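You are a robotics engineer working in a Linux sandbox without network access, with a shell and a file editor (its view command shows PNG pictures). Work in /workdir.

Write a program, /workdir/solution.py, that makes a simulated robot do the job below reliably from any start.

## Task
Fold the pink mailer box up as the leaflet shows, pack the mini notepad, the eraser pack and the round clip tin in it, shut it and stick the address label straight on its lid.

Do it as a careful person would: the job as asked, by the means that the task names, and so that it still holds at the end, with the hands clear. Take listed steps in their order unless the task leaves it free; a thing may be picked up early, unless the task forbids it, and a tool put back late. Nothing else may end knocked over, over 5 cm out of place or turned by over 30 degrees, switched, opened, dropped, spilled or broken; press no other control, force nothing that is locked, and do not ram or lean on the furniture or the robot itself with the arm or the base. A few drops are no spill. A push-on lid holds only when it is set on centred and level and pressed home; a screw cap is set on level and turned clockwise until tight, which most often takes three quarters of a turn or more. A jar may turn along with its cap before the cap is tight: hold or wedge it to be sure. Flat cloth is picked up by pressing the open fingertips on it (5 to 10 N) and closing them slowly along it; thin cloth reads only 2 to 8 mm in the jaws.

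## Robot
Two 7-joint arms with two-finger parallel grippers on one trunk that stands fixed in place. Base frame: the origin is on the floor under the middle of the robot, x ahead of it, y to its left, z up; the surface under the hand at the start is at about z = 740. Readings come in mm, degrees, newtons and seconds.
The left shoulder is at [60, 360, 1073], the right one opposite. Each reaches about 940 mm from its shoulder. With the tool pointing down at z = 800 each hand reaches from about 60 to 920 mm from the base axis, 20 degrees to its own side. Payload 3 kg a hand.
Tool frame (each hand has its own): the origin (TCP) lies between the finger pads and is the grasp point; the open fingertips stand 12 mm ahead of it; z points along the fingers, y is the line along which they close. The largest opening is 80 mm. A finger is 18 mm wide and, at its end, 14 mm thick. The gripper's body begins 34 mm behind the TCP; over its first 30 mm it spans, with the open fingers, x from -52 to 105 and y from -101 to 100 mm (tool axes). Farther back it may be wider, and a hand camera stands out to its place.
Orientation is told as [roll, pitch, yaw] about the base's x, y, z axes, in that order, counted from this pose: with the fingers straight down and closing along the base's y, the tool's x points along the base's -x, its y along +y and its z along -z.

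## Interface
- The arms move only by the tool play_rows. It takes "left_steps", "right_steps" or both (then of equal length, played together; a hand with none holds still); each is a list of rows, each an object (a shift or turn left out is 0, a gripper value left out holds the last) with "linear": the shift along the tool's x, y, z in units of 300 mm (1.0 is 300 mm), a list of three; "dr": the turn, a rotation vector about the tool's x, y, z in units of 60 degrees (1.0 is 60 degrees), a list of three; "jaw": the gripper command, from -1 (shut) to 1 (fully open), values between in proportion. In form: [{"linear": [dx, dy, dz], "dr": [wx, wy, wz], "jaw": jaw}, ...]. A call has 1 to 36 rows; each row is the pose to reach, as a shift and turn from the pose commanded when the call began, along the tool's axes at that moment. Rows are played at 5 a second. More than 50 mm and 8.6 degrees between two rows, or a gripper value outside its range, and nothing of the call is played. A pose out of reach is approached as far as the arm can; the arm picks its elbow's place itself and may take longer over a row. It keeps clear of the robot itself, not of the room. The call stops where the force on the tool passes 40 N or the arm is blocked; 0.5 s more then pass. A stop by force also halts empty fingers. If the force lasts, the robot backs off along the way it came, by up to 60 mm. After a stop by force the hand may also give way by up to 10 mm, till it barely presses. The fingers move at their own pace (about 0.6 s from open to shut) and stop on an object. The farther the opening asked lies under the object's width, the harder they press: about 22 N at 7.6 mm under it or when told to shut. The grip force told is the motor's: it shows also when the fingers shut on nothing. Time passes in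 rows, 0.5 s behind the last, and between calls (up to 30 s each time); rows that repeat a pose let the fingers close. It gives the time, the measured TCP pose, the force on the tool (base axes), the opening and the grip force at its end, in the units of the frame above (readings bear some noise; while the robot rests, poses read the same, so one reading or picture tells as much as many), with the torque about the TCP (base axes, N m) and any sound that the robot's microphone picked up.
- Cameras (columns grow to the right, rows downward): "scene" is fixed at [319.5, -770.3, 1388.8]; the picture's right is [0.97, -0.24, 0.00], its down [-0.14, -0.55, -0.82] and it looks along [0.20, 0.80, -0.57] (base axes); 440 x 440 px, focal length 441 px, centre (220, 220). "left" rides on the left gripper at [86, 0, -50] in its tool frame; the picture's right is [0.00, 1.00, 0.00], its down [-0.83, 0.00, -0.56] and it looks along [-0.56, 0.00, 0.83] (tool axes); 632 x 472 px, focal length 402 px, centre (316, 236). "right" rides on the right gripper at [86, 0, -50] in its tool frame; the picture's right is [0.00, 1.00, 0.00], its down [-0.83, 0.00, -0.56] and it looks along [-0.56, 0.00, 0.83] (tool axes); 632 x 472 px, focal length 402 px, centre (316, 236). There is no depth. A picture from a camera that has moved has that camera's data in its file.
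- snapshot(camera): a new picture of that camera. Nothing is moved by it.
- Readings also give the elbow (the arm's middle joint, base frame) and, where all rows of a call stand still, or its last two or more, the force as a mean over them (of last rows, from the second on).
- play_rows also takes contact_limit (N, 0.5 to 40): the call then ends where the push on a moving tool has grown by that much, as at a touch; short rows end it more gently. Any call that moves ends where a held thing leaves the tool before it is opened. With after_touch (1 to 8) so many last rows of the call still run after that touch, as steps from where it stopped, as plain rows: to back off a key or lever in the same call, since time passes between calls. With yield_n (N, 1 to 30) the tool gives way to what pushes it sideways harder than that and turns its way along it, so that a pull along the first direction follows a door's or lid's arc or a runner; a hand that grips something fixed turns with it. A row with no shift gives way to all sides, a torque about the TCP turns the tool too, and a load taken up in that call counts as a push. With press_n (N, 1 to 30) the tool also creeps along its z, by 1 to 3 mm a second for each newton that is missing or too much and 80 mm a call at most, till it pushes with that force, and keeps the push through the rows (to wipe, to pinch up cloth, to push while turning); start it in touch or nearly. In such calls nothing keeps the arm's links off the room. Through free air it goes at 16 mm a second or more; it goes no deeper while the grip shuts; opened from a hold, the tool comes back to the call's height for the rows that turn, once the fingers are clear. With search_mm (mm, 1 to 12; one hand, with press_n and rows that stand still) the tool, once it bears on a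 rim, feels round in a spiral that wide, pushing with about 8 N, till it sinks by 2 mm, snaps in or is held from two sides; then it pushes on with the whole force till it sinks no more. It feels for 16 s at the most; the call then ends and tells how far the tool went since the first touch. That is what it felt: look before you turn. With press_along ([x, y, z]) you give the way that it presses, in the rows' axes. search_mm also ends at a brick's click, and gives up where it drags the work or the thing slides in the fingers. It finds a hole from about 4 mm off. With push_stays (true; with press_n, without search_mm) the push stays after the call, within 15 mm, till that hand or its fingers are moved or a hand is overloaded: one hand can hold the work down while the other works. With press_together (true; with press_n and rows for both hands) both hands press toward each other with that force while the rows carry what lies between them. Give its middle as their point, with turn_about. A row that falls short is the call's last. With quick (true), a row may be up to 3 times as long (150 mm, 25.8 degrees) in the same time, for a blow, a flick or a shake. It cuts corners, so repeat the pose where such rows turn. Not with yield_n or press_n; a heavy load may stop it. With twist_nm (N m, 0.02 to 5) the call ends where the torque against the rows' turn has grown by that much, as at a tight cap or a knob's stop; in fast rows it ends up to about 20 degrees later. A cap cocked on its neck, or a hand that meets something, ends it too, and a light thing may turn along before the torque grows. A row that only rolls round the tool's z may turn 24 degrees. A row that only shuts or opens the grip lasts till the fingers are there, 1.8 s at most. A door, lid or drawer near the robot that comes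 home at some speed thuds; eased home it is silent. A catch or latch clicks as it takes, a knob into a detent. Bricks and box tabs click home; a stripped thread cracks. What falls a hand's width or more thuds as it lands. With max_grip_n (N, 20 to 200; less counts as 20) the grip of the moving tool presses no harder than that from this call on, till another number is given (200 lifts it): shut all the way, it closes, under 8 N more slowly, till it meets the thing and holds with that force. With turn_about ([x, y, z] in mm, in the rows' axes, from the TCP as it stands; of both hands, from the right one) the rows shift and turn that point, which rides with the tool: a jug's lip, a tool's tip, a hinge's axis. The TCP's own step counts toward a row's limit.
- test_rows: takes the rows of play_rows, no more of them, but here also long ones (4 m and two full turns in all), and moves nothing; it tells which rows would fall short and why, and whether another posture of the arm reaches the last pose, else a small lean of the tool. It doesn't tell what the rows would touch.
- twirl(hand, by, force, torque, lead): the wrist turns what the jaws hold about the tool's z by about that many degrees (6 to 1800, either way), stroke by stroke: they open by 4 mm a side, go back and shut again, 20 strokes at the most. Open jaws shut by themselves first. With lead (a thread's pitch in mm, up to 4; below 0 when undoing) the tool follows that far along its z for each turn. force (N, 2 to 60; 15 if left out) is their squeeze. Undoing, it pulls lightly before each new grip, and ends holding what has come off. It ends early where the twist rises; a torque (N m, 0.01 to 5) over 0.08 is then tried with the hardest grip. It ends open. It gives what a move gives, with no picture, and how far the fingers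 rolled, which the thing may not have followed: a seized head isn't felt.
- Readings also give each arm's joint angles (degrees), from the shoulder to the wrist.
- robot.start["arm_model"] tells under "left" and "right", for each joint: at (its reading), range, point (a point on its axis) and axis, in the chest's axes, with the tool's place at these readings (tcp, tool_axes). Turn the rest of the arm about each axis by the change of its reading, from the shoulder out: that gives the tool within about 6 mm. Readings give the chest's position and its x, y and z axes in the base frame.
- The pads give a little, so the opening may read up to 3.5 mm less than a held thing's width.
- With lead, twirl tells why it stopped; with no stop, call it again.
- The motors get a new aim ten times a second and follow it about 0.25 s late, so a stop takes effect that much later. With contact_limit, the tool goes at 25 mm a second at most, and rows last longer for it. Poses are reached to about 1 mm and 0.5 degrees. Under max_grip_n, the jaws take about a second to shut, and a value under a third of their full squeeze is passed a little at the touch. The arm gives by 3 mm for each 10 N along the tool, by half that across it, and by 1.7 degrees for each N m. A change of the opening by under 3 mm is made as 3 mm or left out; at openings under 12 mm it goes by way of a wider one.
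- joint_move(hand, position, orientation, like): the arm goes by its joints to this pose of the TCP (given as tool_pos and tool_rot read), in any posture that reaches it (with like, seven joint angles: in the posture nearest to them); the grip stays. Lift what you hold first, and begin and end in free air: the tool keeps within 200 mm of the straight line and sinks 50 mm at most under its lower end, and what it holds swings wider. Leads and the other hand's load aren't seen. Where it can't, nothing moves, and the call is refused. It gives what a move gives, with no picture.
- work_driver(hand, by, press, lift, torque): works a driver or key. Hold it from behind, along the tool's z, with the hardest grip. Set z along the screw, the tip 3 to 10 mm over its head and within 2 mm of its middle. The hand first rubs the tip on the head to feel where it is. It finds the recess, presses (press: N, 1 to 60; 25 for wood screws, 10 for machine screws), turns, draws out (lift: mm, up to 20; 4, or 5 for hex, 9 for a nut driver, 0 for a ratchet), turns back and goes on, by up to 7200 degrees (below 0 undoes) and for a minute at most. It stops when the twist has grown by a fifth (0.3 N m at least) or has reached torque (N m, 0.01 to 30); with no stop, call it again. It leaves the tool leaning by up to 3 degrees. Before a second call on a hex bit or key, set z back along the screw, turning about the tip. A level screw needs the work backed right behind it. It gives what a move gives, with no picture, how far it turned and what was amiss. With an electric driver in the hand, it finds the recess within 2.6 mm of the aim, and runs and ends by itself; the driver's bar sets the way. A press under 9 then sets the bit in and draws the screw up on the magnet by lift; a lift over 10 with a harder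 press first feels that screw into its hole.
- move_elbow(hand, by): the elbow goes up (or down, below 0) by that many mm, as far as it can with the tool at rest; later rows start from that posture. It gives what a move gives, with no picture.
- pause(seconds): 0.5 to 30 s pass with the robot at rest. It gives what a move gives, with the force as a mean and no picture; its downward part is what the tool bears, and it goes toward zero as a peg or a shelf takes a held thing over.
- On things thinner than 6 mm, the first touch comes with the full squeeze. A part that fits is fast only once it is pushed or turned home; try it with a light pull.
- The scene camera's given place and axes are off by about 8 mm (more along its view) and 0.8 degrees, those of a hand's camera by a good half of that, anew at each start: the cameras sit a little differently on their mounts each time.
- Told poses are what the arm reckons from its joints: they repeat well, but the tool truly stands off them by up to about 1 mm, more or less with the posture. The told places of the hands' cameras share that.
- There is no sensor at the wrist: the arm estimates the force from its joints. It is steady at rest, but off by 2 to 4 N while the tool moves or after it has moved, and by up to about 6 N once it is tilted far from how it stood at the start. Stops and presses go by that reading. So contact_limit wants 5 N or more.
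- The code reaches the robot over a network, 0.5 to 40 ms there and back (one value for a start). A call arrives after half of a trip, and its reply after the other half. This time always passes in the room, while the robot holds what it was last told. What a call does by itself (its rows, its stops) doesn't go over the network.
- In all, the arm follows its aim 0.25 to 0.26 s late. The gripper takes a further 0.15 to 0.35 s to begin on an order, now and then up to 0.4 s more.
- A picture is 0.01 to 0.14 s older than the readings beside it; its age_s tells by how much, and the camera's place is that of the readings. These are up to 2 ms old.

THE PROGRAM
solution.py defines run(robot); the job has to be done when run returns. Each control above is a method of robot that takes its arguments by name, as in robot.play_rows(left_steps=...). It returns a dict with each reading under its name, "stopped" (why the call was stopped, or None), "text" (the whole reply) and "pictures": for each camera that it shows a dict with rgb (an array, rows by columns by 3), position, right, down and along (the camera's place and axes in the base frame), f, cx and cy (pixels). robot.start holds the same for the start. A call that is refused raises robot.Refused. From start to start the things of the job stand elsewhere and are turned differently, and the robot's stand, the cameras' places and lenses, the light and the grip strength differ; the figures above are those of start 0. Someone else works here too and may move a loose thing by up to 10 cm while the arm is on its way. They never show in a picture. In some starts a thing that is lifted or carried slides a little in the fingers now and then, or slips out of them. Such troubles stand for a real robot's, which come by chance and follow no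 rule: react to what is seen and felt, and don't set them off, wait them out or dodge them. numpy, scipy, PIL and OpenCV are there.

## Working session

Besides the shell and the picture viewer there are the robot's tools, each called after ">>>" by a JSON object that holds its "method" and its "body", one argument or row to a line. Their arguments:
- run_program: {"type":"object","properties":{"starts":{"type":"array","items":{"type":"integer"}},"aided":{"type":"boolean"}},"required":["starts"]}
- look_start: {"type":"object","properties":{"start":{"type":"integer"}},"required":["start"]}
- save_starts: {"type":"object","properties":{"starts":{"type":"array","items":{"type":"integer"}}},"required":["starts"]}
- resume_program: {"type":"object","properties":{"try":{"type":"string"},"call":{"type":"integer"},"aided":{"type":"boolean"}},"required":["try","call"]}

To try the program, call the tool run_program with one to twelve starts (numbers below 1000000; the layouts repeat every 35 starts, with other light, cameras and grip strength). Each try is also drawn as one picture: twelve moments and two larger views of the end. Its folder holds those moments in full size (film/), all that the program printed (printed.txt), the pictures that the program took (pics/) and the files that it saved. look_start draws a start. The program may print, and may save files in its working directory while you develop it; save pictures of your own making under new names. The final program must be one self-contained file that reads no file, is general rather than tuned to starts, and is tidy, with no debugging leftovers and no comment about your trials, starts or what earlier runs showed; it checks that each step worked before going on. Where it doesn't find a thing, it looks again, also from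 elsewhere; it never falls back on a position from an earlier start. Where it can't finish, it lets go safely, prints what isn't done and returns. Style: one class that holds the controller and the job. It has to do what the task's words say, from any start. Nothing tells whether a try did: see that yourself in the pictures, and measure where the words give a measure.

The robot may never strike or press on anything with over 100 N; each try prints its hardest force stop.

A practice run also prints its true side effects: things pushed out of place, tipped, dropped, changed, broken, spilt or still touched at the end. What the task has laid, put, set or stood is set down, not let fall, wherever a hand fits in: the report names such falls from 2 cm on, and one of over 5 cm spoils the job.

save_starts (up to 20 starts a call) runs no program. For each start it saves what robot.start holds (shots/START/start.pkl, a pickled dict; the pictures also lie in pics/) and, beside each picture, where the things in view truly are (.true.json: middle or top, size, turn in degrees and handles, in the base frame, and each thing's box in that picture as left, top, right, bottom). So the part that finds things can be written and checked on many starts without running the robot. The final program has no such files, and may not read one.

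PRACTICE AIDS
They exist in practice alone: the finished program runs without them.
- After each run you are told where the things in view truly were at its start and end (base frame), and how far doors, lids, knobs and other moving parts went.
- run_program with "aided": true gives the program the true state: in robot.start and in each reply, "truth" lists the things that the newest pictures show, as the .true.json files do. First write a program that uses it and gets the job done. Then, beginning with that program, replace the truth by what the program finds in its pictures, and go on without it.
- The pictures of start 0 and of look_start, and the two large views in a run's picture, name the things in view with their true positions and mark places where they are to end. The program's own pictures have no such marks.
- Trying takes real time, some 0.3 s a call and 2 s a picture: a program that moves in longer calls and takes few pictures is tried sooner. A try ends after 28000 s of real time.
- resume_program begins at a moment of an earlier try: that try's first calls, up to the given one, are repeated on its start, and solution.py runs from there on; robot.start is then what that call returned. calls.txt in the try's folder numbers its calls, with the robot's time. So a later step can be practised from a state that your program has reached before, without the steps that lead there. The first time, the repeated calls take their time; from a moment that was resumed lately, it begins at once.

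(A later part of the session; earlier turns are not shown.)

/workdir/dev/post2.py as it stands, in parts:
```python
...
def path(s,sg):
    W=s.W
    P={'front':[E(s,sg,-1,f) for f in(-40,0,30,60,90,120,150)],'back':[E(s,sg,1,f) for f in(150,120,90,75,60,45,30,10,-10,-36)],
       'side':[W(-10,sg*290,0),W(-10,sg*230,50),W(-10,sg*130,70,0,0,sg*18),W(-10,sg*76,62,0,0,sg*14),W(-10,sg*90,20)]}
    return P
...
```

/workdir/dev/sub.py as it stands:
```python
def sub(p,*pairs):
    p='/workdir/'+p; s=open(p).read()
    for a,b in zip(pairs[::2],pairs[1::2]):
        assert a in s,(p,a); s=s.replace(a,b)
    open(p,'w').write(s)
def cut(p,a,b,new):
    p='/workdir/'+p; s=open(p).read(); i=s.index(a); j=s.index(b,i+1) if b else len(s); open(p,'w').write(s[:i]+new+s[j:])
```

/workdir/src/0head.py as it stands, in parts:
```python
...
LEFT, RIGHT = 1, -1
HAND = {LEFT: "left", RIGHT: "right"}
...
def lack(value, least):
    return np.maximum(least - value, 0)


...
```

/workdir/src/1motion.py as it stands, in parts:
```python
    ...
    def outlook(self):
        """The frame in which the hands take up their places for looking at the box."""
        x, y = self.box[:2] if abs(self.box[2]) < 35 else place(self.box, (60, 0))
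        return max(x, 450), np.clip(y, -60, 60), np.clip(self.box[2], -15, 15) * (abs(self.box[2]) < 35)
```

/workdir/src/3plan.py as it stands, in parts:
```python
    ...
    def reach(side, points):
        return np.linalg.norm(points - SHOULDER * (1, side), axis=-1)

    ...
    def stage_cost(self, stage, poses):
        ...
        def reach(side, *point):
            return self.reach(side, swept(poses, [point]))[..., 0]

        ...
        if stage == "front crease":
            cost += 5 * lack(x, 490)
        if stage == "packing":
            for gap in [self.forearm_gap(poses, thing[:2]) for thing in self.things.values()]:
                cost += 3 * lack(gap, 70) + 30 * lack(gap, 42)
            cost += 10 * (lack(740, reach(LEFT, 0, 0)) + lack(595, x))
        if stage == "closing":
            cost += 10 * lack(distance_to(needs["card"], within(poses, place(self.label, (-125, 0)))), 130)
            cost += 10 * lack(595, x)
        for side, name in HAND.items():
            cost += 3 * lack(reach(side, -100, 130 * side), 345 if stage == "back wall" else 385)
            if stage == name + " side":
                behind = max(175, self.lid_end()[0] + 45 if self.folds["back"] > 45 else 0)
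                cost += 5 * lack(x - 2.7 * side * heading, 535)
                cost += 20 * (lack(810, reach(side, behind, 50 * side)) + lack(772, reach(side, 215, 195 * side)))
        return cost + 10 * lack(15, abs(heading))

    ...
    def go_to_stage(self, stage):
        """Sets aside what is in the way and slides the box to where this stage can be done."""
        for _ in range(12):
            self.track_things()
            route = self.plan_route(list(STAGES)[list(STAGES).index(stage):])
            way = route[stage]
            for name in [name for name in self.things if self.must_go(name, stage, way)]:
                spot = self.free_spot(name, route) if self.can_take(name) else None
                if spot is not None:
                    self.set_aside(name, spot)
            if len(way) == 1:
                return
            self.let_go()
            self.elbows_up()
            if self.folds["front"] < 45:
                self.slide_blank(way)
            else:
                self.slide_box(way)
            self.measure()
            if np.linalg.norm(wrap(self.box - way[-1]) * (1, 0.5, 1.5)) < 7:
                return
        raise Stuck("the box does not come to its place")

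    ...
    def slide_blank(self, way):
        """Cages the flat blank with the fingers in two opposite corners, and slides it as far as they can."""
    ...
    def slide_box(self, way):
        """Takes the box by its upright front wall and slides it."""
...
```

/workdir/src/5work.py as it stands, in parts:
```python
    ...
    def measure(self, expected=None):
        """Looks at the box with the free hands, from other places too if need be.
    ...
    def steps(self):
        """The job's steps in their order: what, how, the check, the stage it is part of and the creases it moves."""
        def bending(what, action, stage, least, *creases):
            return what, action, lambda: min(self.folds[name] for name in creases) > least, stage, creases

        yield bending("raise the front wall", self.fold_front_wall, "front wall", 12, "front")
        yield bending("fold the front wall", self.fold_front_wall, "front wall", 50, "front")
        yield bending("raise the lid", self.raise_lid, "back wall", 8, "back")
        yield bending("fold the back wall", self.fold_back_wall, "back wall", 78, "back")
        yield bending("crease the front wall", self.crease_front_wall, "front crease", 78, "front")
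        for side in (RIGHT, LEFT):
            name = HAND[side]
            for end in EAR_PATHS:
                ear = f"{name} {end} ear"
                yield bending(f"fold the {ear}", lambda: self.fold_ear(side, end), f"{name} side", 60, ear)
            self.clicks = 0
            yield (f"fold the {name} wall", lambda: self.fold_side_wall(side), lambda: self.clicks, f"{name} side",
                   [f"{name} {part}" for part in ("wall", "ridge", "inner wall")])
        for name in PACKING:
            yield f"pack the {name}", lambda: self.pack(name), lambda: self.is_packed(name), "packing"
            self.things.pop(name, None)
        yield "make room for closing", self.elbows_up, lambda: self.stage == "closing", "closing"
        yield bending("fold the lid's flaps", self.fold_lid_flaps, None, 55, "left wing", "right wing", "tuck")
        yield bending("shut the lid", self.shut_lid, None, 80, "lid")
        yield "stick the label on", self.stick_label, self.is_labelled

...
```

```bash
cd /workdir && sed -n 1,290p src/4job.py
```

```text
    # ------------------------------------------------------------------ handling the loose things

    def beside(self, name):
        """The place of a thing, or the nearest one at which the left arm is not stretched out."""
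        offset = self.things[name][:2] - SHOULDER
        return SHOULDER + offset * min(1, 740 / np.linalg.norm(offset))

    def locate(self, name):
        """Looks for a thing from above its last known place, then from further off."""
        x, y = self.beside(name)
        hand = self.here(LEFT, BASE)
        for pose in ((x, y, max(hand[2], 110), *hand[3:], 80), (x, y, 275, 0, 0, 0, 80), *SURVEY):
            self.go(LEFT, pose, frame=BASE, hold=1)
            found = self.find_thing(name, [self.snap(LEFT)])
            if found is not None:
                self.things[name] = found
                return
        raise Unfinished(f"the {name} is not to be seen")

    def plan_grasp(self, name, turned, offset, lean):
        """The frame in which the left hand takes a thing, and its lean there, which is larger for far things."""
        x, y, heading = self.things[name]
        square_on = wrap(heading + turned + 30, 180) - 30 + np.array([0, 180, -180])
        yaws = np.arange(-120, 61, 15) if name == "tin" else square_on
        frames = np.array([(x, y, yaw) for yaw in yaws])
        inward = within(frames, SHOULDER) / self.reach(LEFT, (x, y))
        needed = lack(780, self.reach(LEFT, (x, y))) / 4
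        hands = np.c_[swept(frames, [(-offset, 0)])[:, 0], yaws]
        cost = self.crowding(hands, HAND_AREAS, 10) + 2 * lack(self.hand_gap(hands), 20)
        cost += lack(yaws, -160) + lack(80, yaws) + needed * (1 + inward[:, 0])
        for other in self.things.keys() - {name}:
            cost += lack(distance_to([(-9 - offset, 9, -54, 54)], within(frames, self.things[other][:2])), 45)
        best = np.argmin(cost + 0.02 * abs(yaws - self.aim[LEFT][3]))
        lean = max(lean, min(needed / max(-inward[best, 0], 0.3), 20))
        return frames[best], (0, -lean, np.clip(2 * needed * inward[best, 1], -5, 5))

    def check_access(self, name):
        if not self.can_take(name):
            raise Stuck(f"the {name} is out of reach, so close to the box")

    def pick_up(self, name, turned=0, offset=0, lean=0):
        """Takes a thing off the table with the left hand; returns the frame and attitude in which it did so."""
        def reach_to(*heights, **options):
            self.go(LEFT, *[(-offset, 0, height, *hand) for height in heights], frame=frame, **options)

        for _ in range(4):
            self.locate(name)
            self.check_access(name)
            frame, hand = self.plan_grasp(name, turned, offset, lean)
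            reach_to(110, 50, jaw=80, hold=1)
            found = self.find_thing(name, [self.snap(LEFT)])
            if found is not None and np.linalg.norm(found[:2] - frame[:2]) < 15:
                self.things[name] = found
                frame, hand = self.plan_grasp(name, turned, offset, lean)
                reach_to(30, 9, step=12)
                reach_to(9, jaw=0, hold=5)
                self.trail = [self.aim[LEFT] + (0, 0, 0.5, 0, 0, 0)]
                reach_to(45, step=15)
                if self.sense(LEFT, "width") > 30:
                    return frame, hand
            reach_to(110, jaw=80)
        raise Stuck(f"the {name} does not stay in the fingers")

    def carry(self, name, *poses, **options):
        """Moves the left hand with a thing in it, and keeps track of where the thing was last held."""
        try:
            for pose in poses:
                self.trail.append(self.aim[LEFT])
                self.go(LEFT, pose, carrying=True, **options)
                if self.sense(LEFT, "width") < 30:
                    raise Stuck(f"the {name} slipped out of the fingers")
        finally:
            self.things[name][:2] = self.aim[LEFT][:2]

    def release(self, pose, opening, **options):
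        self.go(LEFT, pose, jaw=opening, hold=3, **options)
        self.trail = []

    def put_back(self):
        """Takes a thing that is still in the fingers after trouble back the way it came, down to the table."""
        trail, self.trail = self.trail, []
        if trail and self.sense(LEFT, "width") > 30 and self.sense(LEFT, "grasp_force") > 5:
            self.aim[LEFT] = self.measured(LEFT, self.aim[LEFT][3])
            self.follow({LEFT: [np.r_[pose, np.nan] for pose in trail[::-1]]}, step=20, hold=2)

    def approach(self, name):
        """The points that lead from beside the box to above a thing, clear of the upright lid."""
        x, y = within(self.box, self.beside(name))
        if self.folds["back"] < 45:
            return [(x, y, 140)]
        return [(-20, 300, 140), (x, max(y, 300), 140), (x, y, 140)] if y > 120 else [LOOK[:3], (x, y, 275)]

    def level(self, points):
        """Poses at these points of the box frame with the hand turned straight ahead."""
        return [(*point, -wrap(self.box[2])) for point in points]

    def round_the_box(self, start, end):
        """The points of a way to a place for a hand that is low down, bent to the left where it nears the box."""
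        line = np.linspace(start, end, int(np.linalg.norm(end - start) / 40) + 2)
        tries = line[:, None] + np.outer(np.arange(0, 600, 10), unit(self.box[2] + 90))
        shifts = np.argmax(self.box_gap(tries) > 120, 1)
        return np.r_[tries[np.arange(len(line)), shifts], [end]] if shifts.any() else line[-1:]

    def set_aside(self, name, spot):
        self.let_go()
        self.elbows_up()
        self.park(RIGHT)
        self.go(LEFT, *self.level(self.approach(name)))
        frame, hand = self.pick_up(name)
        width, way, frame[:2] = self.sense(LEFT, "width"), self.round_the_box(frame[:2], spot), spot
        self.carry(name, *[(*point, 45, *hand) for point in within(frame, way)], frame=frame, step=30)
        self.carry(name, (0, 0, 9.5, *hand), frame=frame, step=8, hold=1)
        self.release((0, 0, 9.5, *hand), width + 16, frame=frame)
        self.go(LEFT, (0, 0, 140), frame=frame)
        self.go(LEFT, *self.level(self.approach(name)[::-1]))
        self.measure()

    def pack(self, name):
        """Lowers a thing into the box until the hand is just over the walls, and lets go there."""
        x, y, turned, offset, lean = PACKING[name]
        x, clear = x - offset, min(x - offset, -12)
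        self.track_things()
        self.check_access(name)
        self.elbows_up()
        self.park(RIGHT)
        self.go(LEFT, *self.approach(name))
        lean = -self.pick_up(name, turned, offset, lean)[1][1]
        width, hand = self.sense(LEFT, "width"), self.here(LEFT)[3:]
        way = [(*point[:2], point[2] if point[2] > 140 else 50, *hand) for point in self.approach(name)[::-1]]
        self.carry(name, *way, (-20, 270, max(way[-1][2], 95), 0, -lean, 0), (clear, y, 95, 0, -lean, 0), step=30)
        low = (x, y, 27.5 + 0.4 * lean, 0, -lean, 0)
        self.carry(name, (min(x, 0), y, 50, 0, -lean, 0), (x, y, low[2] + 6, 0, -lean, 0), step=15)
        self.go(LEFT, low, step=3, hold=1)
        self.release(low, width + 11)
        self.go(LEFT, (clear, y, 60, 0, -lean, 0), (clear, y, 110, 0, -lean, 0), step=25)
        self.go(LEFT, (-20, 200, 140, 0, 0, 0, 80))
        self.measure()

    # ------------------------------------------------------------------ front and back wall

    def fold_front_wall(self):
        """The wall overhangs the table's edge: the hand further from it takes it as with a fork and turns it up."""
        def fork(angle, lean, radius, gap, rise=0.0, out=0.0):
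            x, z = (-56.5, 2 + rise) + radius * unit(180 - angle) + 1.5 * unit(90 - angle) \
                - gap / 2 * unit(lean) + out * unit(90 + lean)
            return x, -30, z, -90, -lean, 0

        self.elbows_up()
        side, angle = RIGHT if self.box[1] > 4.5 * self.box[2] else LEFT, self.folds["front"]
        self.park(-side)
        if angle < 12:
            self.go(side, fork(0, 30, 6, 70, out=130), fork(0, 30, 6, 70, out=50), jaw=70)
            self.go(side, fork(0, 30, 6, 70, 3), step=15, hold=1)
            self.go(side, fork(0, 30, 6, 56, 3), jaw=56, step=3, hold=2)
            self.go(side, fork(0, 30, 6, 56, -6), step=3, hold=1)
            self.go(side, fork(0, 30, 6, 56, -6), jaw=52.5, hold=2)
            self.go(side, *[fork(angle, 30 - angle, 6, 56, -6) for angle in np.linspace(3, 60, 20)], hold=5)
            self.go(side, *[fork(angle, 30 - angle, 6, 56, -1) for angle in range(54, 29, -6)], fork(30, 0, 6, 56, 4))
            self.go(side, fork(30, 0, 6, 66, 4), jaw=80, hold=2)
            self.go(side, fork(30, 0, 6, 66, 4, out=100))
            self.measure({"front": (23, 80)})
            return
        lean = min(35, 90 - angle)
        gap = max(42 * cos(lean + angle) + 3 * sin(lean + angle) - 5, 3) + 10
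        self.go(side, fork(angle, lean, 27, gap, out=130), fork(angle, lean, 27, gap, out=50), jaw=gap + 15)
        self.go(side, fork(angle, lean, 27, gap), step=15, hold=1)
        self.go(side, fork(90 - lean, lean, 27, 3, -1), jaw=0, step=3, hold=3)
        self.go(side, *[fork(angle, 90 - angle, 27, 3, -2) for angle in np.linspace(90 - lean, 122, 12)], hold=22)
        self.go(side, *[fork(angle, 90 - angle, 27, 3) for angle in np.linspace(115, 85, 6)])
        self.go(side, fork(85, 5, 27, 3), jaw=50, hold=3)
        self.go(side, fork(85, 5, 27, 3, out=100))
        self.measure({"front": (68, 100)})

    def touch_table(self, side, pose):
        """Lowers the hand at a pose until a finger is on the table; returns by how much it stands over the pose."""
        if self.here(side)[2] > pose[2] + 9:
            self.go(side, pose + (0, 0, 8, 0, 0, 0), step=15)
        for depth in (3, 6):
            self.go(side, pose - (0, 0, depth, 0, 0, 0), step=1.2, contact_limit=5)
            if self.reading["stopped"]:
                break
        return self.here(side)[2] - pose[2]

    def press_edge(self, side, pose, direction):
        """From a pose just over the table, moves on until the finger presses against an edge of the blank."""
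        ahead = np.r_[direction, 0, 0, 0]
        self.go(side, pose, hold=1)
        self.go(side, pose + 16 * ahead, step=1.2, contact_limit=5)
        for attempt in range(4):
            gone = (self.here(side) - pose) @ ahead
            self.go(side, pose + gone * ahead, hold=2, press_n=7, push=direction)
            firm = attempt or np.linalg.norm(self.sense(side, "wrist_force")[:2]) > 4.5
            if firm and (self.here(side) - pose) @ ahead < gone + 3:
                return
        raise Stuck("the finger does not meet the edge of the blank")

    def raise_lid(self):
        """Presses a finger against the far edge of the blank and lifts lid and back wall by friction."""
        def push(x, z, twist, roll=0, across=0.0, **options):
            self.go(RIGHT, (x, 10 - across, z, twist, 0, roll), press_n=7, push=(-1, 0, 0), **options)
            return self.here(RIGHT)[[0, 2]]

        self.let_go()
        self.elbows_up()
        self.move({LEFT: [(-15, 30, 170, 0, 5, 0, 66)], RIGHT: [(315, 10, 170, -3, 0, 0, 48)]})
        self.hold_down(LEFT, (-15, 30, 4, 0, 5, 0), 22)
        self.go(RIGHT, (315, 10, 60, -3))
        z = self.touch_table(RIGHT, np.array((315, 10, 1, -3, 0, 0))) + 1.2
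        self.press_edge(RIGHT, np.array((315, 10, z, -3, 0, 0)), (-1, 0, 0))
        x, z = self.here(RIGHT)[[0, 2]]
        x, z = push(x - 1.7, z + 27.5, -3, step=2.5)
        x, z = push(x, z - 38 * sin(12), -3, 12, 0.6, swing=2.5)
        x, z = push(x, z, 3, 12, 0.6, swing=2)
        x, z = push(x - 3.8, z + 21.5, 3, 12, step=4)
        if x < 285:
            raise Stuck("the finger has lost the edge of the blank")
        arc = [(x, z) - 239 * unit(12) + (239 + np.interp(angle, (14, 36), (0, 2.5))) * unit(angle)
               for angle in (16, 20, 25, 30, 36, 43, 50, 57, 64, 70)]
        self.go(RIGHT, *[(x, 10, z, 3, 0, 12) for x, z in arc], step=12, hold=12)
        self.go(RIGHT, *[(68.4 + 250 * cos(angle), 10, 245 * sin(angle) - 12, 3, 0, 12) for angle in (60, 50, 40)],
                (310, 10, 160), step=20)
        self.go(RIGHT, (200, 170, 250))
        self.measure({"back": (24, 90)})

    def fold_back_wall(self):
        """Takes the raised lid over the top, and presses the back wall's crease so that it stays upright."""
        def behind(angle, radius, lean):
            x, z = (56.4, 1.5) + radius * unit(angle) + 1.5 * unit(angle - 90)
            return touching((x, 25, z), (9, 0), 0, lean, 10)

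        self.let_go((0, 0, 130))
        self.hold_left_wall()
        start = min(self.folds["back"], 100)
        if start < 60:
            x, z = (56.4, 0) + 241 * unit(start)
            self.go(RIGHT, (x + 40, 40, 275, 0, 0, 12), (x + 35, 40, max(z - 27, 10), 0, 0, 12), jaw=0)
        else:
            self.go(RIGHT, (0, 120, 290, 0, 0, 12), (150 + 241 * cos(start), 40, 290, 0, 0, 12), jaw=0)
        self.go(RIGHT, *[(66.4 + 241 * cos(angle), 40, max(241 * sin(angle) - 25, 10), 0, 0, 12)
                         for angle in np.linspace(start - 3, 100, 11)], step=15)
        self.go(RIGHT, behind(110, 215, 0), behind(120, 215, 0), behind(130, 200, 5), behind(128, 150, 22),
                behind(126, 90, 22), behind(124, 60, 22), step=15)
        self.go(RIGHT, behind(135, 60, 22), behind(146, 60, 22), step=3)
        self.go(RIGHT, behind(146, 60, 22), hold=22, press_n=29, push=(-sin(152), 0, cos(152)))
        self.go(RIGHT, behind(140, 60, 22), behind(125, 62, 22), behind(105, 64, 30), behind(90, 70, 32),
                behind(70, 80, 32), (150, 30, 200, 0, 10, 10), (150, 30, 290, 0, 0, 10), step=20)
        self.go(RIGHT, (0, 150, 290))
        self.measure({"back": (88, 110), "lid": (2, 30), "left back ear": (-18, 10), "right back ear": (-18, 10)})

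    def hold_left_wall(self):
        self.elbows_up()
        if not self.holder:
            self.go(LEFT, (0, 195, 170, -90, 0, 18, 66))
            self.hold_down(LEFT, (0, 195, 5.5, -90, 0, 18))

    def crease_front_wall(self):
        """Presses the front wall's crease so that the wall stays upright."""
        def before(angle):
            x, z = (-65.5, 3.5) + 60 * unit(180 - angle) + 1.5 * unit(270 - angle)
            return x, 25, z, 0, -10, 12

        self.hold_left_wall()
        self.go(RIGHT, (-70, 40, 250, 0, 0, 12), (-115, 30, 120, 0, -5, 12), (-120, 25, 50, 0, -10, 12), jaw=0)
        self.go(RIGHT, *map(before, np.linspace(60, 128, 9)), step=8)
        self.go(RIGHT, before(137), before(146), step=3)
        self.go(RIGHT, before(146), hold=22, press_n=29, push=(sin(163), 0, cos(163)))
        self.go(RIGHT, *map(before, np.linspace(140, 75, 6)), (-110, 25, 130, 0, -10, 12), step=20)
        self.let_go((0, 0, 140))
        self.measure({"front": (88, 110), "left front ear": (-18, 10), "right front ear": (-18, 10)})

    # ------------------------------------------------------------------ ears and side walls

    def hold_for(self, side):
        """Sets the elbows for work on one side of the box, while the other hand holds it down."""
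        if not self.holder:
            self.set_swivel(-side, ELBOW_OUT)
        self.set_swivel(side, ELBOW_IN)
        if self.holder:
            return
        if self.folds[HAND[-side] + " wall"] < 45:
            self.go(-side, (-10, 200, 150, 0, 0, 0, 76), (-12, 100, 130))
            self.hold_down(-side, (-12, 100, 4))
        else:
            self.hold_ridge(-side)

    def hold_ridge(self, side):
        self.go(side, (-20, 200, 150, 0, 0, 0, 80), (-12, 118, 130))
        self.hold_down(side, (-12, 118, 27))
```

```bash
cd /workdir && sed -n 290,560p src/4job.py
```

```text
    @staticmethod
    def ear_pose(end, angle, sag):
        """The pose in which a corner of the inner finger touches the outer face of an ear at this angle."""
        table = EAR_PATHS[end]
        *hand, height, out, wall = (np.interp(angle, table[:, 0], column) for column in table.T[1:])
        wall, way = 90 - (90 - wall) * sag, 1 if end == "back" else -1
        up, inward = np.array([way * cos(wall), 0, sin(wall)]), np.array([-way * sin(wall), 0, cos(wall)])
        along, normal = (0, cos(angle), 0) + sin(angle) * inward, (0, sin(angle), 0) - cos(angle) * inward
        point = (56.4 * way, 90, 1.5) + height * up + out * along + 1.5 * normal
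        corners = np.array(rectangle(-9, 9, -54, -40)) @ tool_axes(*hand)[:, :2].T
        weights = np.exp(-corners @ normal / 1.5)
        corner = weights @ corners / weights.sum()
        return np.r_[point - corner + normal * (corner @ normal - (corners @ normal).min()), hand]

    def fold_ear(self, side, end):
        self.hold_for(side)
        top, sag = (155, 1.0) if self.folds[HAND[-side] + " wall"] < 45 else (150, 0.25)

        def ear(angle, *shift):
            return self.ear_pose(end, angle, sag) + np.r_[shift or (0, 0, 0), 0, 0, 0]

        if end == "front":
            self.go(side, (-30, 230, 150, 0, 0, 5), ear(-40, 0, 0, 100), ear(-40), jaw=80)
        else:
            self.go(side, (60, 225, 150, -110, 5, 20), jaw=80)
            self.go(side, ear(-36, 12, 60, 50), ear(-36, 6, 25, 5), ear(-36), step=25)
        self.go(side, *map(ear, (-10, 10, 30, 45, 60, 75, 90, 105, 120)), step=8, swing=6)
        self.go(side, ear(130), ear(140), ear(top), step=3, hold=18)
        self.go(side, ear(130), ear(110), ear(85), ear(70, 0, 10, 0), ear(70, -10, 45, 80), step=20)
        self.measure({end: (self.folds[end], 100), f"{HAND[side]} {end} ear": (85, 115)})

    def lid_end(self):
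        """Where (x, z) the tuck flap ends while it is in line with the raised lid."""
        return (56, 2) + 69 * unit(self.folds["back"]) + 173 * unit(self.folds["back"] + self.folds["lid"])

    def straighten_walls(self, side):
        """Nudges back and front wall upright again, which folding the ears has pulled outward."""
        x, z = np.clip(self.lid_end() + (34, -18), (130, 150), (260, 215))
        self.go(side, (140, 200, 275, 0, 0, 15), (x, 50, 255, 0, 10, 15), (x - 5, 50, z, 0, 10, 15), jaw=0)
        self.go(side, (47, 50, 215, 0, 10, 15), step=12, hold=2)
        self.go(side, (90, 50, 220, 0, 10, 15), (90, 50, 270, 0, 10, 15), (-100, 100, 270, 0, 0, 15),
                (-100, 70, 50, 0, 0, 15))
        self.go(side, (-65.5, 70, 50, 0, 0, 15), step=4, hold=2)
        self.go(side, (-90, 70, 60, 0, 0, 15), (-80, 200, 120, 0, 0, 15))

    @staticmethod
    def on_flap(wall, bend, length, roll=0, shift=(0, 0)):
        """The pose with the inner finger's tip on the outer face of a side flap, which is bent at its ridge."""
        y, z = (93.2, 1.5) + 69.1 * unit(wall) + 6.8 * unit(wall + min(bend / 2, 12)) \
            + length * unit(wall + bend) - 1.5 * unit(wall + bend + 90) + shift
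        return touching((-10, y, z), (0, -45), 0, 0, roll)

    def lift_flap(self, side, start):
        """Presses a finger against the outer edge of a side flap and bends the flap up by friction."""
        self.go(side, self.on_flap(0, start, 67, -1, (12, 100)), self.on_flap(0, start, 67, -1, (12, 60)), jaw=62)
        error = np.zeros(2)
        if start < 15:
            pose = self.on_flap(0, 0, 77, -1)
            pose[2] += self.touch_table(side, pose) + 1.3
            self.press_edge(side, pose, (0, -1, 0))
            error = (self.here(side) - self.on_flap(0, 0, 67, -1))[1:3]
        else:
            self.go(side, self.on_flap(0, start, 67, 0, (12, -10)), step=15)
        for stages in ([(4, 0, -0.3), (8, 0, -0.3), (14, 0, -0.3), (20, 1, 0), (27, 2.5, 0), (36, 4, 0), (45, 4, 1)],
                       [(55, 4, 4), (68, 3, 8), (78, 2, 14)]):
            poses = [self.on_flap(0, bend, 67 - squeeze, 0, error - (0, max(sink, 10) if start >= 15 else sink))
                     for bend, squeeze, sink in stages if bend > start]
            if poses:
                self.go(side, *poses, step=3)

    def fold_side_wall(self, side):
        """Rolls the side flap up, over the ears and down inside the box, and latches it."""
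        name = HAND[side]
        wall, bend = self.folds[name + " wall"], self.folds[name + " ridge"] + self.folds[name + " inner wall"]
        self.hold_for(side)
        if wall < 30:
            self.straighten_walls(side)
            self.lift_flap(side, min(bend, 75))
            poses = [self.on_flap(angle, 81, length, roll) for angle, length, roll in
                     ((0, 45, 8), (12, 41, 14), (25, 40, 17), (45, 40, 18), (65, 40, 18), (80, 41, 18), (90, 42, 18))]
        else:
            angles = np.linspace(wall - 15, 88, 6)
            if bend < 75:
                poses = [self.on_flap(angle, min(bend, 81), 42, 18) for angle in angles]
            else:
                poses = [touching((-10, *((95, 1.5) + 62 * unit(angle))), (0, 31), 0, 0, 28) for angle in angles]
            self.go(side, (-10, 200, 170), poses[0] + (0, 10, 50, 0, 0, 0), jaw=62)
        self.go(side, *poses, step=6, swing=3)
        if wall < 30 or bend < 75:
            self.go(side, (-10, 76, 62, 0, 0, 14, 48), step=3, hold=2)
        else:
            self.go(side, (-10, 74, 55, 0, 0, 20, 50), (-10, 76, 39, 0, 0, 17, 44), step=3, hold=2)
        if self.here(-side)[2] < 15:
            self.let_go((-3, 0, 12), (-3, 80, 16), (-10, 100, 120))
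        else:
            self.let_go((-3, 0, 55), (-10, 100, 100))
        self.go(side, (-10, 74, min(self.here(side)[2], 52), 0, 0, 5, 44), (-10, 74, 31), step=3)
        self.go(side, (-10, 81, 31, 0, 0, 0, 30), step=3, hold=2)
        self.go(side, (-10, 87, 31, 0, 0, 0, 18), step=3, hold=2)
        self.go(side, (-10, 89.8, 31, 0, 0, 0, 0), step=3, hold=7)
        if self.sense(side, "width") > 6.5:
            self.latch(side)
        self.go(side, (-10, 89.8, 31, 0, 0, 0, 24), hold=4)
        self.go(side, (-10, 84, 31, 0, 0, 0, 40), hold=4)
        self.go(side, (-10, 84, 130), (-20, 200, 170))
        walls = {"front": (88, 95), "back": (88, 95)}
        if self.clicks:
            for part in ("wall", "ridge", "inner wall", "front ear", "back ear"):
                self.folds[f"{name} {part}"] = 90.0
            self.measure(walls)
        else:
            self.measure({f"{name} wall": (90, 93), f"{name} ridge": (70, 90), f"{name} inner wall": (90, 120),
                          **walls})

    def latch(self, side):
        """Guides the double wall between the fingers, closely but unclamped, and presses its tabs into their slots."""
        opening = 8.5
        for _ in range(8):
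            self.go(side, (-10, 89.8, 31, 0, 0, 0, 14), hold=5)
            self.go(side, (-10, 89.8, 31, 0, 0, 0, opening), hold=6)
            self.press_ridge_home(side)
            if self.clicks:
                self.go(side, (-10, 89.8, 31, 0, 0, 0, 13), hold=6)
                self.press_ridge_home(side)
                return
            if self.sense(side, "grasp_force") > 10:
                opening += 0.4
            elif self.sense(side, "width") > 10.2:
                opening -= 0.3

    def press_ridge_home(self, side):
        """Presses on the double wall with the gripper's body, in steps that end short of a force stop."""
        for z in (21, 18, 16, 14.5):
            if self.sense(side, "wrist_force")[2] < 27:
                self.go(side, (-10, 89.8, z), step=2, hold=2)
        self.go(side, (-10, 89.8, 31), step=3)

    # ------------------------------------------------------------------ shutting the box

    @staticmethod
    def sideways(x, y, z, opening=80):
        """The hand reaching in from its side; x is the inner face of the finger nearer to the robot."""
        return x + opening / 2, y, z, 90, 0, 75, opening

    @staticmethod
    def upright(x, z, opening=80, y=10):
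        """The hand pointing down astride the lid; x is the inner face of the finger nearer to the robot."""
        return x + opening / 2, y, z, -90, 0, 0, opening

    def pinch_wing(self, side):
        """Folds a wing of the upright lid forward and pinches it against the lid."""
        hand = self.sideways
        self.go(side, (-15, 290, 170), (80, 290, 190), hand(80, 220, 150), hand(80, 175, 125))
        self.go(side, hand(78, 128, 120), step=15)
        self.go(side, hand(54, 126, 120), hand(36, 118, 118), hand(26, 104, 116), hand(22, 85, 112), hand(24, 68, 108),
                hand(28, 54, 106), step=6)
        self.go(side, hand(32, 52, 106, 60), hand(38, 52, 106, 35), hand(44, 52, 106, 20), step=4, hold=2)
        self.go(side, hand(48, 52, 106, 8), step=2, hold=18)

    def release_wing(self, side):
        hand = self.sideways
        self.go(side, hand(39, 52, 106, 30), hand(26, 56, 106, 56), hand(20, 85, 108, 68), hand(14, 125, 110), step=10)

    def press_ridge(self, side):
        self.go(side, self.sideways(-36, 115, 100, 60), self.sideways(-36, 88, 92, 60), step=15)
        self.hold_down(side, self.sideways(-36, 88, 82, 60), 22)

    def fold_lid_flaps(self):
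        """Creases both wings and the tuck flap, one hand steadying the box or the lid for the other."""
        hand = self.upright
        self.elbows_up()
        self.hold_ridge(RIGHT)
        self.pinch_wing(LEFT)
        self.release_wing(LEFT)
        self.let_go((-3, -10, 63), (-3, 172, 123))
        self.press_ridge(LEFT)
        self.pinch_wing(RIGHT)
        self.let_go((0, 12, 28), (6, 112, 58))
        self.go(LEFT, (60, 220, 270, 0, 0, 10), hand(74, 270, y=100), hand(74, 260))
        self.go(LEFT, hand(72, 226), step=15)
        self.go(LEFT, hand(50, 224), hand(30, 214), hand(18, 200), hand(14, 182), step=5)
        self.go(LEFT, hand(12, 170), hand(6, 158), step=4)
        self.go(LEFT, hand(6, 158, 50), hold=12)
        self.go(LEFT, hand(-5, 170), hand(-5, 275), step=15)
        self.release_wing(RIGHT)
        self.go(RIGHT, self.sideways(14, 220, 150), (0, 260, 250, 0, 0, 10))
        self.measure({"lid": (0, 30), "left wing": (100, 130), "right wing": (100, 130), "tuck": (65, 110)})

    def shut_lid(self):
        """Brings the lid down with the tuck flap caged between the fingers, and presses it home."""
        def hand(x, z, opening=80, y=-30):
            return self.upright(x, z, opening, y)

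        def cage(lid):
            crease = (57, 70.5) + 109.5 * unit(90 + lid)
            x, z = crease + 40 * unit(204 + lid) + 1.5 * unit(114 + lid)
            return hand(x, z, min(80, crease[0] + ((crease[1] - z) * sin(lid) + 1.5) / cos(lid) - x))

        self.elbows_up()
        self.go(RIGHT, (0, 260, 250, 0, 0, 10), self.sideways(-36, 220, 140, 60))
        self.press_ridge(RIGHT)
        self.go(LEFT, hand(-4, 275, y=100), hand(-4, 260), hand(6, 225, 60))
        self.go(LEFT, hand(8, 185, 60), hand(10, 168, 56), cage(8), step=6, hold=2)
        self.go(LEFT, *map(cage, (15, 22, 30, 37, 44, 50, 56, 60, 64)), step=4)
        self.go(LEFT, hand(-70, 90), hand(-84, 86), hand(-92, 78), step=3)
        self.go(LEFT, hand(-92, 72), step=2, hold=10)
        self.go(LEFT, hand(-92, 140), step=10)
        self.let_go((0, 12, 28), (6, 112, 58))
        self.go(RIGHT, (0, 260, 250, 0, 0, 10))
        self.measure({"lid": (90, 90), "tuck": (90, 90)})

    # ------------------------------------------------------------------ the label

    def locate_label(self, cramped):
        for x, y, z in ((-60, 0, 200), (-30, 40, 240), (-30, -40, 170)):
            self.go(RIGHT, (x + 50 * cramped, y, z, 0, 15 * cramped, 0), frame=self.label, jaw=80, hold=1)
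            found = self.find_label([self.snap(RIGHT)])
            if found is not None and np.linalg.norm((found - self.label)[:2]) < 120:
                self.label = found
                return
        raise Unfinished("the label is not to be seen on the feeder")

    def stick_label(self):
        """Pinches the label's free end, peels it off the feeder and lays it on the lid from its far end."""
        def pinch(x, y, z, tilt=45):
            return x, y, z, *attitude(tool_axes(yaw, -tilt, 0) @ turn((0, 1, 0), swing), yaw)

        self.elbows_up()
        self.go(LEFT, (40, 260, 220, -90, 0, 30))
        # Close to the shoulder the hand looks and turns farther out, or the elbow would swing in against the trunk.
        cramped = np.clip((430 - np.linalg.norm(self.label[:2] - SHOULDER * (1, RIGHT))) / 100, 0, 1.3)
        self.locate_label(cramped)
        holds = ((-90, 41), (-90, 51), (-90, 60), (90, 45))[int(self.label[2] > 15):]
        for yaw, swing in (*holds, holds[0]):
            way = [pinch(-68 + 128 * cramped, 20 * cramped, 170 + 30 * cramped), pinch(-68, 0, 170), pinch(-63, 0, 125)]
            peel = [pinch(-58, 0, 78), pinch(-28, 0, 78), pinch(-8, 0, 123), pinch(-3, 0, 175)]
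            if self.can_reach(RIGHT, (self.label, way + peel), (self.box, [pinch(-13, 20, 185), pinch(-26, 20, 86)])):
                break
        self.go(RIGHT, *way, frame=self.label, jaw=24)
        self.go(RIGHT, pinch(-58, 0, 81), frame=self.label, step=8)
        self.go(RIGHT, pinch(-48, 0, 78), pinch(-28, 0, 78), frame=self.label, step=6, hold=1)
        self.go(RIGHT, pinch(-28, 0, 83), frame=self.label, jaw=12, step=2, hold=3)
        self.go(RIGHT, pinch(-27.5, 0, 88), frame=self.label, jaw=0, step=2, hold=5)
        self.go(RIGHT, pinch(-20, 0, 98), pinch(-8, 0, 123), frame=self.label, step=4)
        self.go(RIGHT, pinch(-3, 0, 175), frame=self.label, step=8)
        self.go(RIGHT, pinch(-13, 20, 185), step=25)
        self.go(RIGHT, pinch(-13, 20, 135), step=15, hold=2)
        self.go(RIGHT, pinch(-13, 20, 114), pinch(-19, 20, 104), pinch(-24, 20, 94), pinch(-26.5, 20, 86), step=3)
        self.go(RIGHT, pinch(-26, 20, 84, 30), pinch(-25, 20, 81.5, 15), pinch(-23.5, 20, 79, 2), swing=3)

        # The far finger holds the label down while the near one, opening, peels itself off the glue.
        self.go(RIGHT, self.here(RIGHT), hold=6, press_n=8, push=(0, 0, -1))
        pose = self.here(RIGHT)
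        self.go(RIGHT, *[(*pose, opening) for opening in range(4, 57, 4)], hold=2, press_n=8, push=(0, 0, -1))
        self.rise(RIGHT, 150)
        self.measure()
        self.pat_label()
        self.measure()

    def pat_label(self):
        """Presses the label down all over, from its middle outward."""
        self.go(RIGHT, (0, 20, 150), (0, 20, 85), jaw=4)
        for opening in (4, 34):
            self.go(RIGHT, (0, 20, 78, 0, 0, 0, opening), hold=3)
            for x in (0, 16, 32, -16, -32):
                pat = [(x, 20, z + 0.035 * x) for z in (74, 71, 68, 65, 64.5, 64.5, 64.5, 77)]
                self.go(RIGHT, (x, 20, 77), *pat, step=6)
        self.rise(RIGHT, 150)
```

```bash
cd /workdir && python - <<'EOF'
import sys
sys.path.insert(0,'dev')
from sub import sub
sub('src/3plan.py',
'''            cost += 10 * lack(595, x)
        for side, name in HAND.items():''',
'''            cost += 10 * lack(595, x) + 20 * lack(775, reach(LEFT, 114, 10))
        for side, name in HAND.items():''',
'''                self.slide_blank(way)
            else:
                self.slide_box(way)
            self.measure()
''',
'''                self.slide_blank(way)
                self.measure()
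            else:
                self.slide_box(way)
                self.measure({"front": (self.folds["front"], 100)})
''')
sub('src/5work.py',
'''        yield "make room for closing", self.elbows_up, lambda: self.stage == "closing", "closing"
        yield bending("fold the lid's flaps", self.fold_lid_flaps, None, 55, "left wing", "right wing", "tuck")
''',
'''        yield bending("fold the lid's flaps", self.fold_lid_flaps, "closing", 55, "left wing", "right wing", "tuck")
''')
sub('src/1motion.py',
'''        return max(x, 450), np.clip(y, -60, 60), np.clip(self.box[2], -15, 15) * (abs(self.box[2]) < 35)
''',
'''        y = np.clip(y, -250 if self.holder == LEFT else -60, 250 if self.holder == RIGHT else 60)
        return max(x, 450), y, np.clip(self.box[2], -15, 15) * (abs(self.box[2]) < 35)
''')
EOF
git diff --no-index --stat bak/src_103 src | tail -5; cat dev/dry.py | head -80; nproc
```

```text
from vis import *
import t4,arm,time,sys,inspect
LO,HI=np.array(arm.AM['right']['range']).T; GAP=160
def gap(q):
    C=[]
    for h in q:
        p,R,P,A=arm.fk(h,q[h]); C.append(np.concatenate([np.linspace(a,b,7) for a,b in zip([P[1],P[3],P[5],P[6]-110*R[:,2]],[P[3],P[5],P[6]-110*R[:,2],P[6]+30*R[:,2]])]))
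    return np.linalg.norm(C[0][:,None]-C[1],axis=2).min()
class Fake:
    class Refused(Exception): pass
    def __init__(s):
        s.start=dict(FakeRobot.start); s.r=dict(s.start); s.t=0; s.psi={'left':0,'right':0}; s.worst={}; s.said=[]
        s.q={h:np.array(s.r[h+'_joint angles']) for h in s.psi}
    def play_rows(s,**k):
        for h in('left','right'):
            if h+'_steps' not in k: continue
            R=Rotation.from_euler('xyz',s.r[h+'_tool_rot'],degrees=True).as_matrix()@FINGERS_DOWN; p=np.array(s.r[h+'_tool_pos']); a=np.zeros(3); b=Rotation.identity()
            assert len(k[h+'_steps'])<=36
            for row in k[h+'_steps']:
                d=np.array(row['linear'])*300; r=Rotation.from_rotvec(np.array(row['dr'])*60,degrees=True)
                assert np.linalg.norm(d-a)<=50 and (r*b.inv()).magnitude()<np.radians(8.6); a,b=d,r
                if 'jaw' in row: s.r[h+'_width']=max((row['jaw']+1)*40,50 if s.who() in('pick_up',) else 3)
                if KIN: s.q[h],e,_=arm.ik(h,p+R@d,R@r.as_matrix(),s.q[h],it=5); s.note(h,min(e,99),p+R@d,R@r.as_matrix())
            s.r[h+'_tool_pos']=p+R@d; s.r[h+'_tool_rot']=Rotation.from_matrix(R@r.as_matrix()@FINGERS_DOWN).as_euler('xyz',degrees=True)
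            s.q[h]=arm.ik(h,p+R@d,R@r.as_matrix(),s.q[h])[0]; s.r[h+'_joint angles']=s.q[h]
            n=len(k[h+'_steps'])
        if KIN:
            d=gap(s.q); key=s.who()+'.gap'
            if d<s.worst.get(key,(GAP,))[0]: s.worst[key]=(d,0)
        s.t+=n/5+.5
        return dict(s.r,text='click',stopped='force' if 'contact_limit' in k else None)
    def note(s,h,e,p,R):
        if e>8 and s.who() not in s.said and len(s.said)<3: s.said.append(s.who()); print('\n   !',s.who(),h,(p+12*R[:,2]-(0,0,740)).round(),np.round(attitude(R,0)),s.q[h].round(),end='')
        m=np.minimum(s.q[h]-LO,HI-s.q[h]); w=(-e,m.argmin()+1); key=s.who()+'.'+h[0]
        if w<s.worst.get(key,(-2,)): s.worst[key]=w
    def who(s):
        f=sys._getframe(2)
        while f.f_code.co_name in ('move','go','follow','carry','push','visit','hold_down','rise','reach_to','who','note','play_rows','touch_table','row','<listcomp>','<dictcomp>'): f=f.f_back
        return f.f_code.co_name
    def test_rows(s,**k): return dict(text="")
    def joint_move(s,hand,like,**k):
        s.q[hand]=np.array(like); s.psi[hand]=arm.swivel(hand,arm.fk(hand,like)[2]); s.r[hand+'_joint angles']=like; s.t+=2; s.swings=getattr(s,'swings',0)+1; return dict(s.r)
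def boxpts(s0,s1,u0,u1,v0,v1): return np.array([(u,v,-s) for s in (s0,s1) for u in np.linspace(u0,u1,4) for v in np.linspace(v0,v1,5)])
HULL=np.r_[boxpts(46,112,-31,31,-102,102),boxpts(46,112,-54,110,-25,25),boxpts(0,46,-9,9,-54,54)]
class Dry(MailerJob):
    def row(s,side,pose):
        P=pose[:3]+HULL@tool_axes(*pose[3:6]).T; P=P[(P[:,2]<TABLE+77)|(P[:,2]<TABLE+265)&(P[:,0]>800)&(P[:,1]>-300)]; who=s.robot.who()
        if len(P) and who not in('stick_label','can_reach'):
            d=distance_to([(-20,103,-59,59)],within(s.label,P[:,:2])).min(); r=s.room(P[:,:2]).min()
            if min(d,r+5)<s.robot.worst.get('HIT'+who,(6,))[0]: s.robot.worst['HIT'+who]=(min(d,r+5),d,within(s.box,P[s.room(P[:,:2]).argmin(),:2]).round(),(P[s.room(P[:,:2]).argmin()]-(0,0,740)).round())
        return super().row(side,pose)
    def snap(s,side): return None
    def fit(s,v,l=None): return 1
    def track_things(s): pass
    def is_packed(s,n): return 1
    def is_labelled(s): return 1
    def find_thing(s,n,v): return s.things[n].copy()
    def find_label(s,v,height=75): return s.label
    def survey(s): pass
    def set_aside(s,n,spot): print(' park',n[:3],spot,end=''); super().set_aside(n,spot)
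    def slide(s,h,w): print(' %s%s'%('c' if len(h)>1 else '>',','.join(map(str,w[-1].round().astype(int)))),end=''); super().slide(h,w)
import os; KIN=int(os.environ.get("KIN",1))
rep=lambda f:' '.join('%s:%.0f/%d'%(k.replace('fold_','').replace('_wall',''),*v[:2])+''.join(map(str,v[2:])).replace('.','') for k,v in f.worst.items())
for st in map(int,sys.argv[1:]):
    try: j0,V,sh=t4.setup(st)
    except KeyError: continue
    f=Fake(); j=Dry(f)
    for k in 'box things label edges clutter'.split(): setattr(j,k,getattr(j0,k))
    print(st,j.box,end=''); j.work(); print('\n  t=%.0f'%f.t,rep(f)[:200],flush=True)
2bash: git: command not found
```

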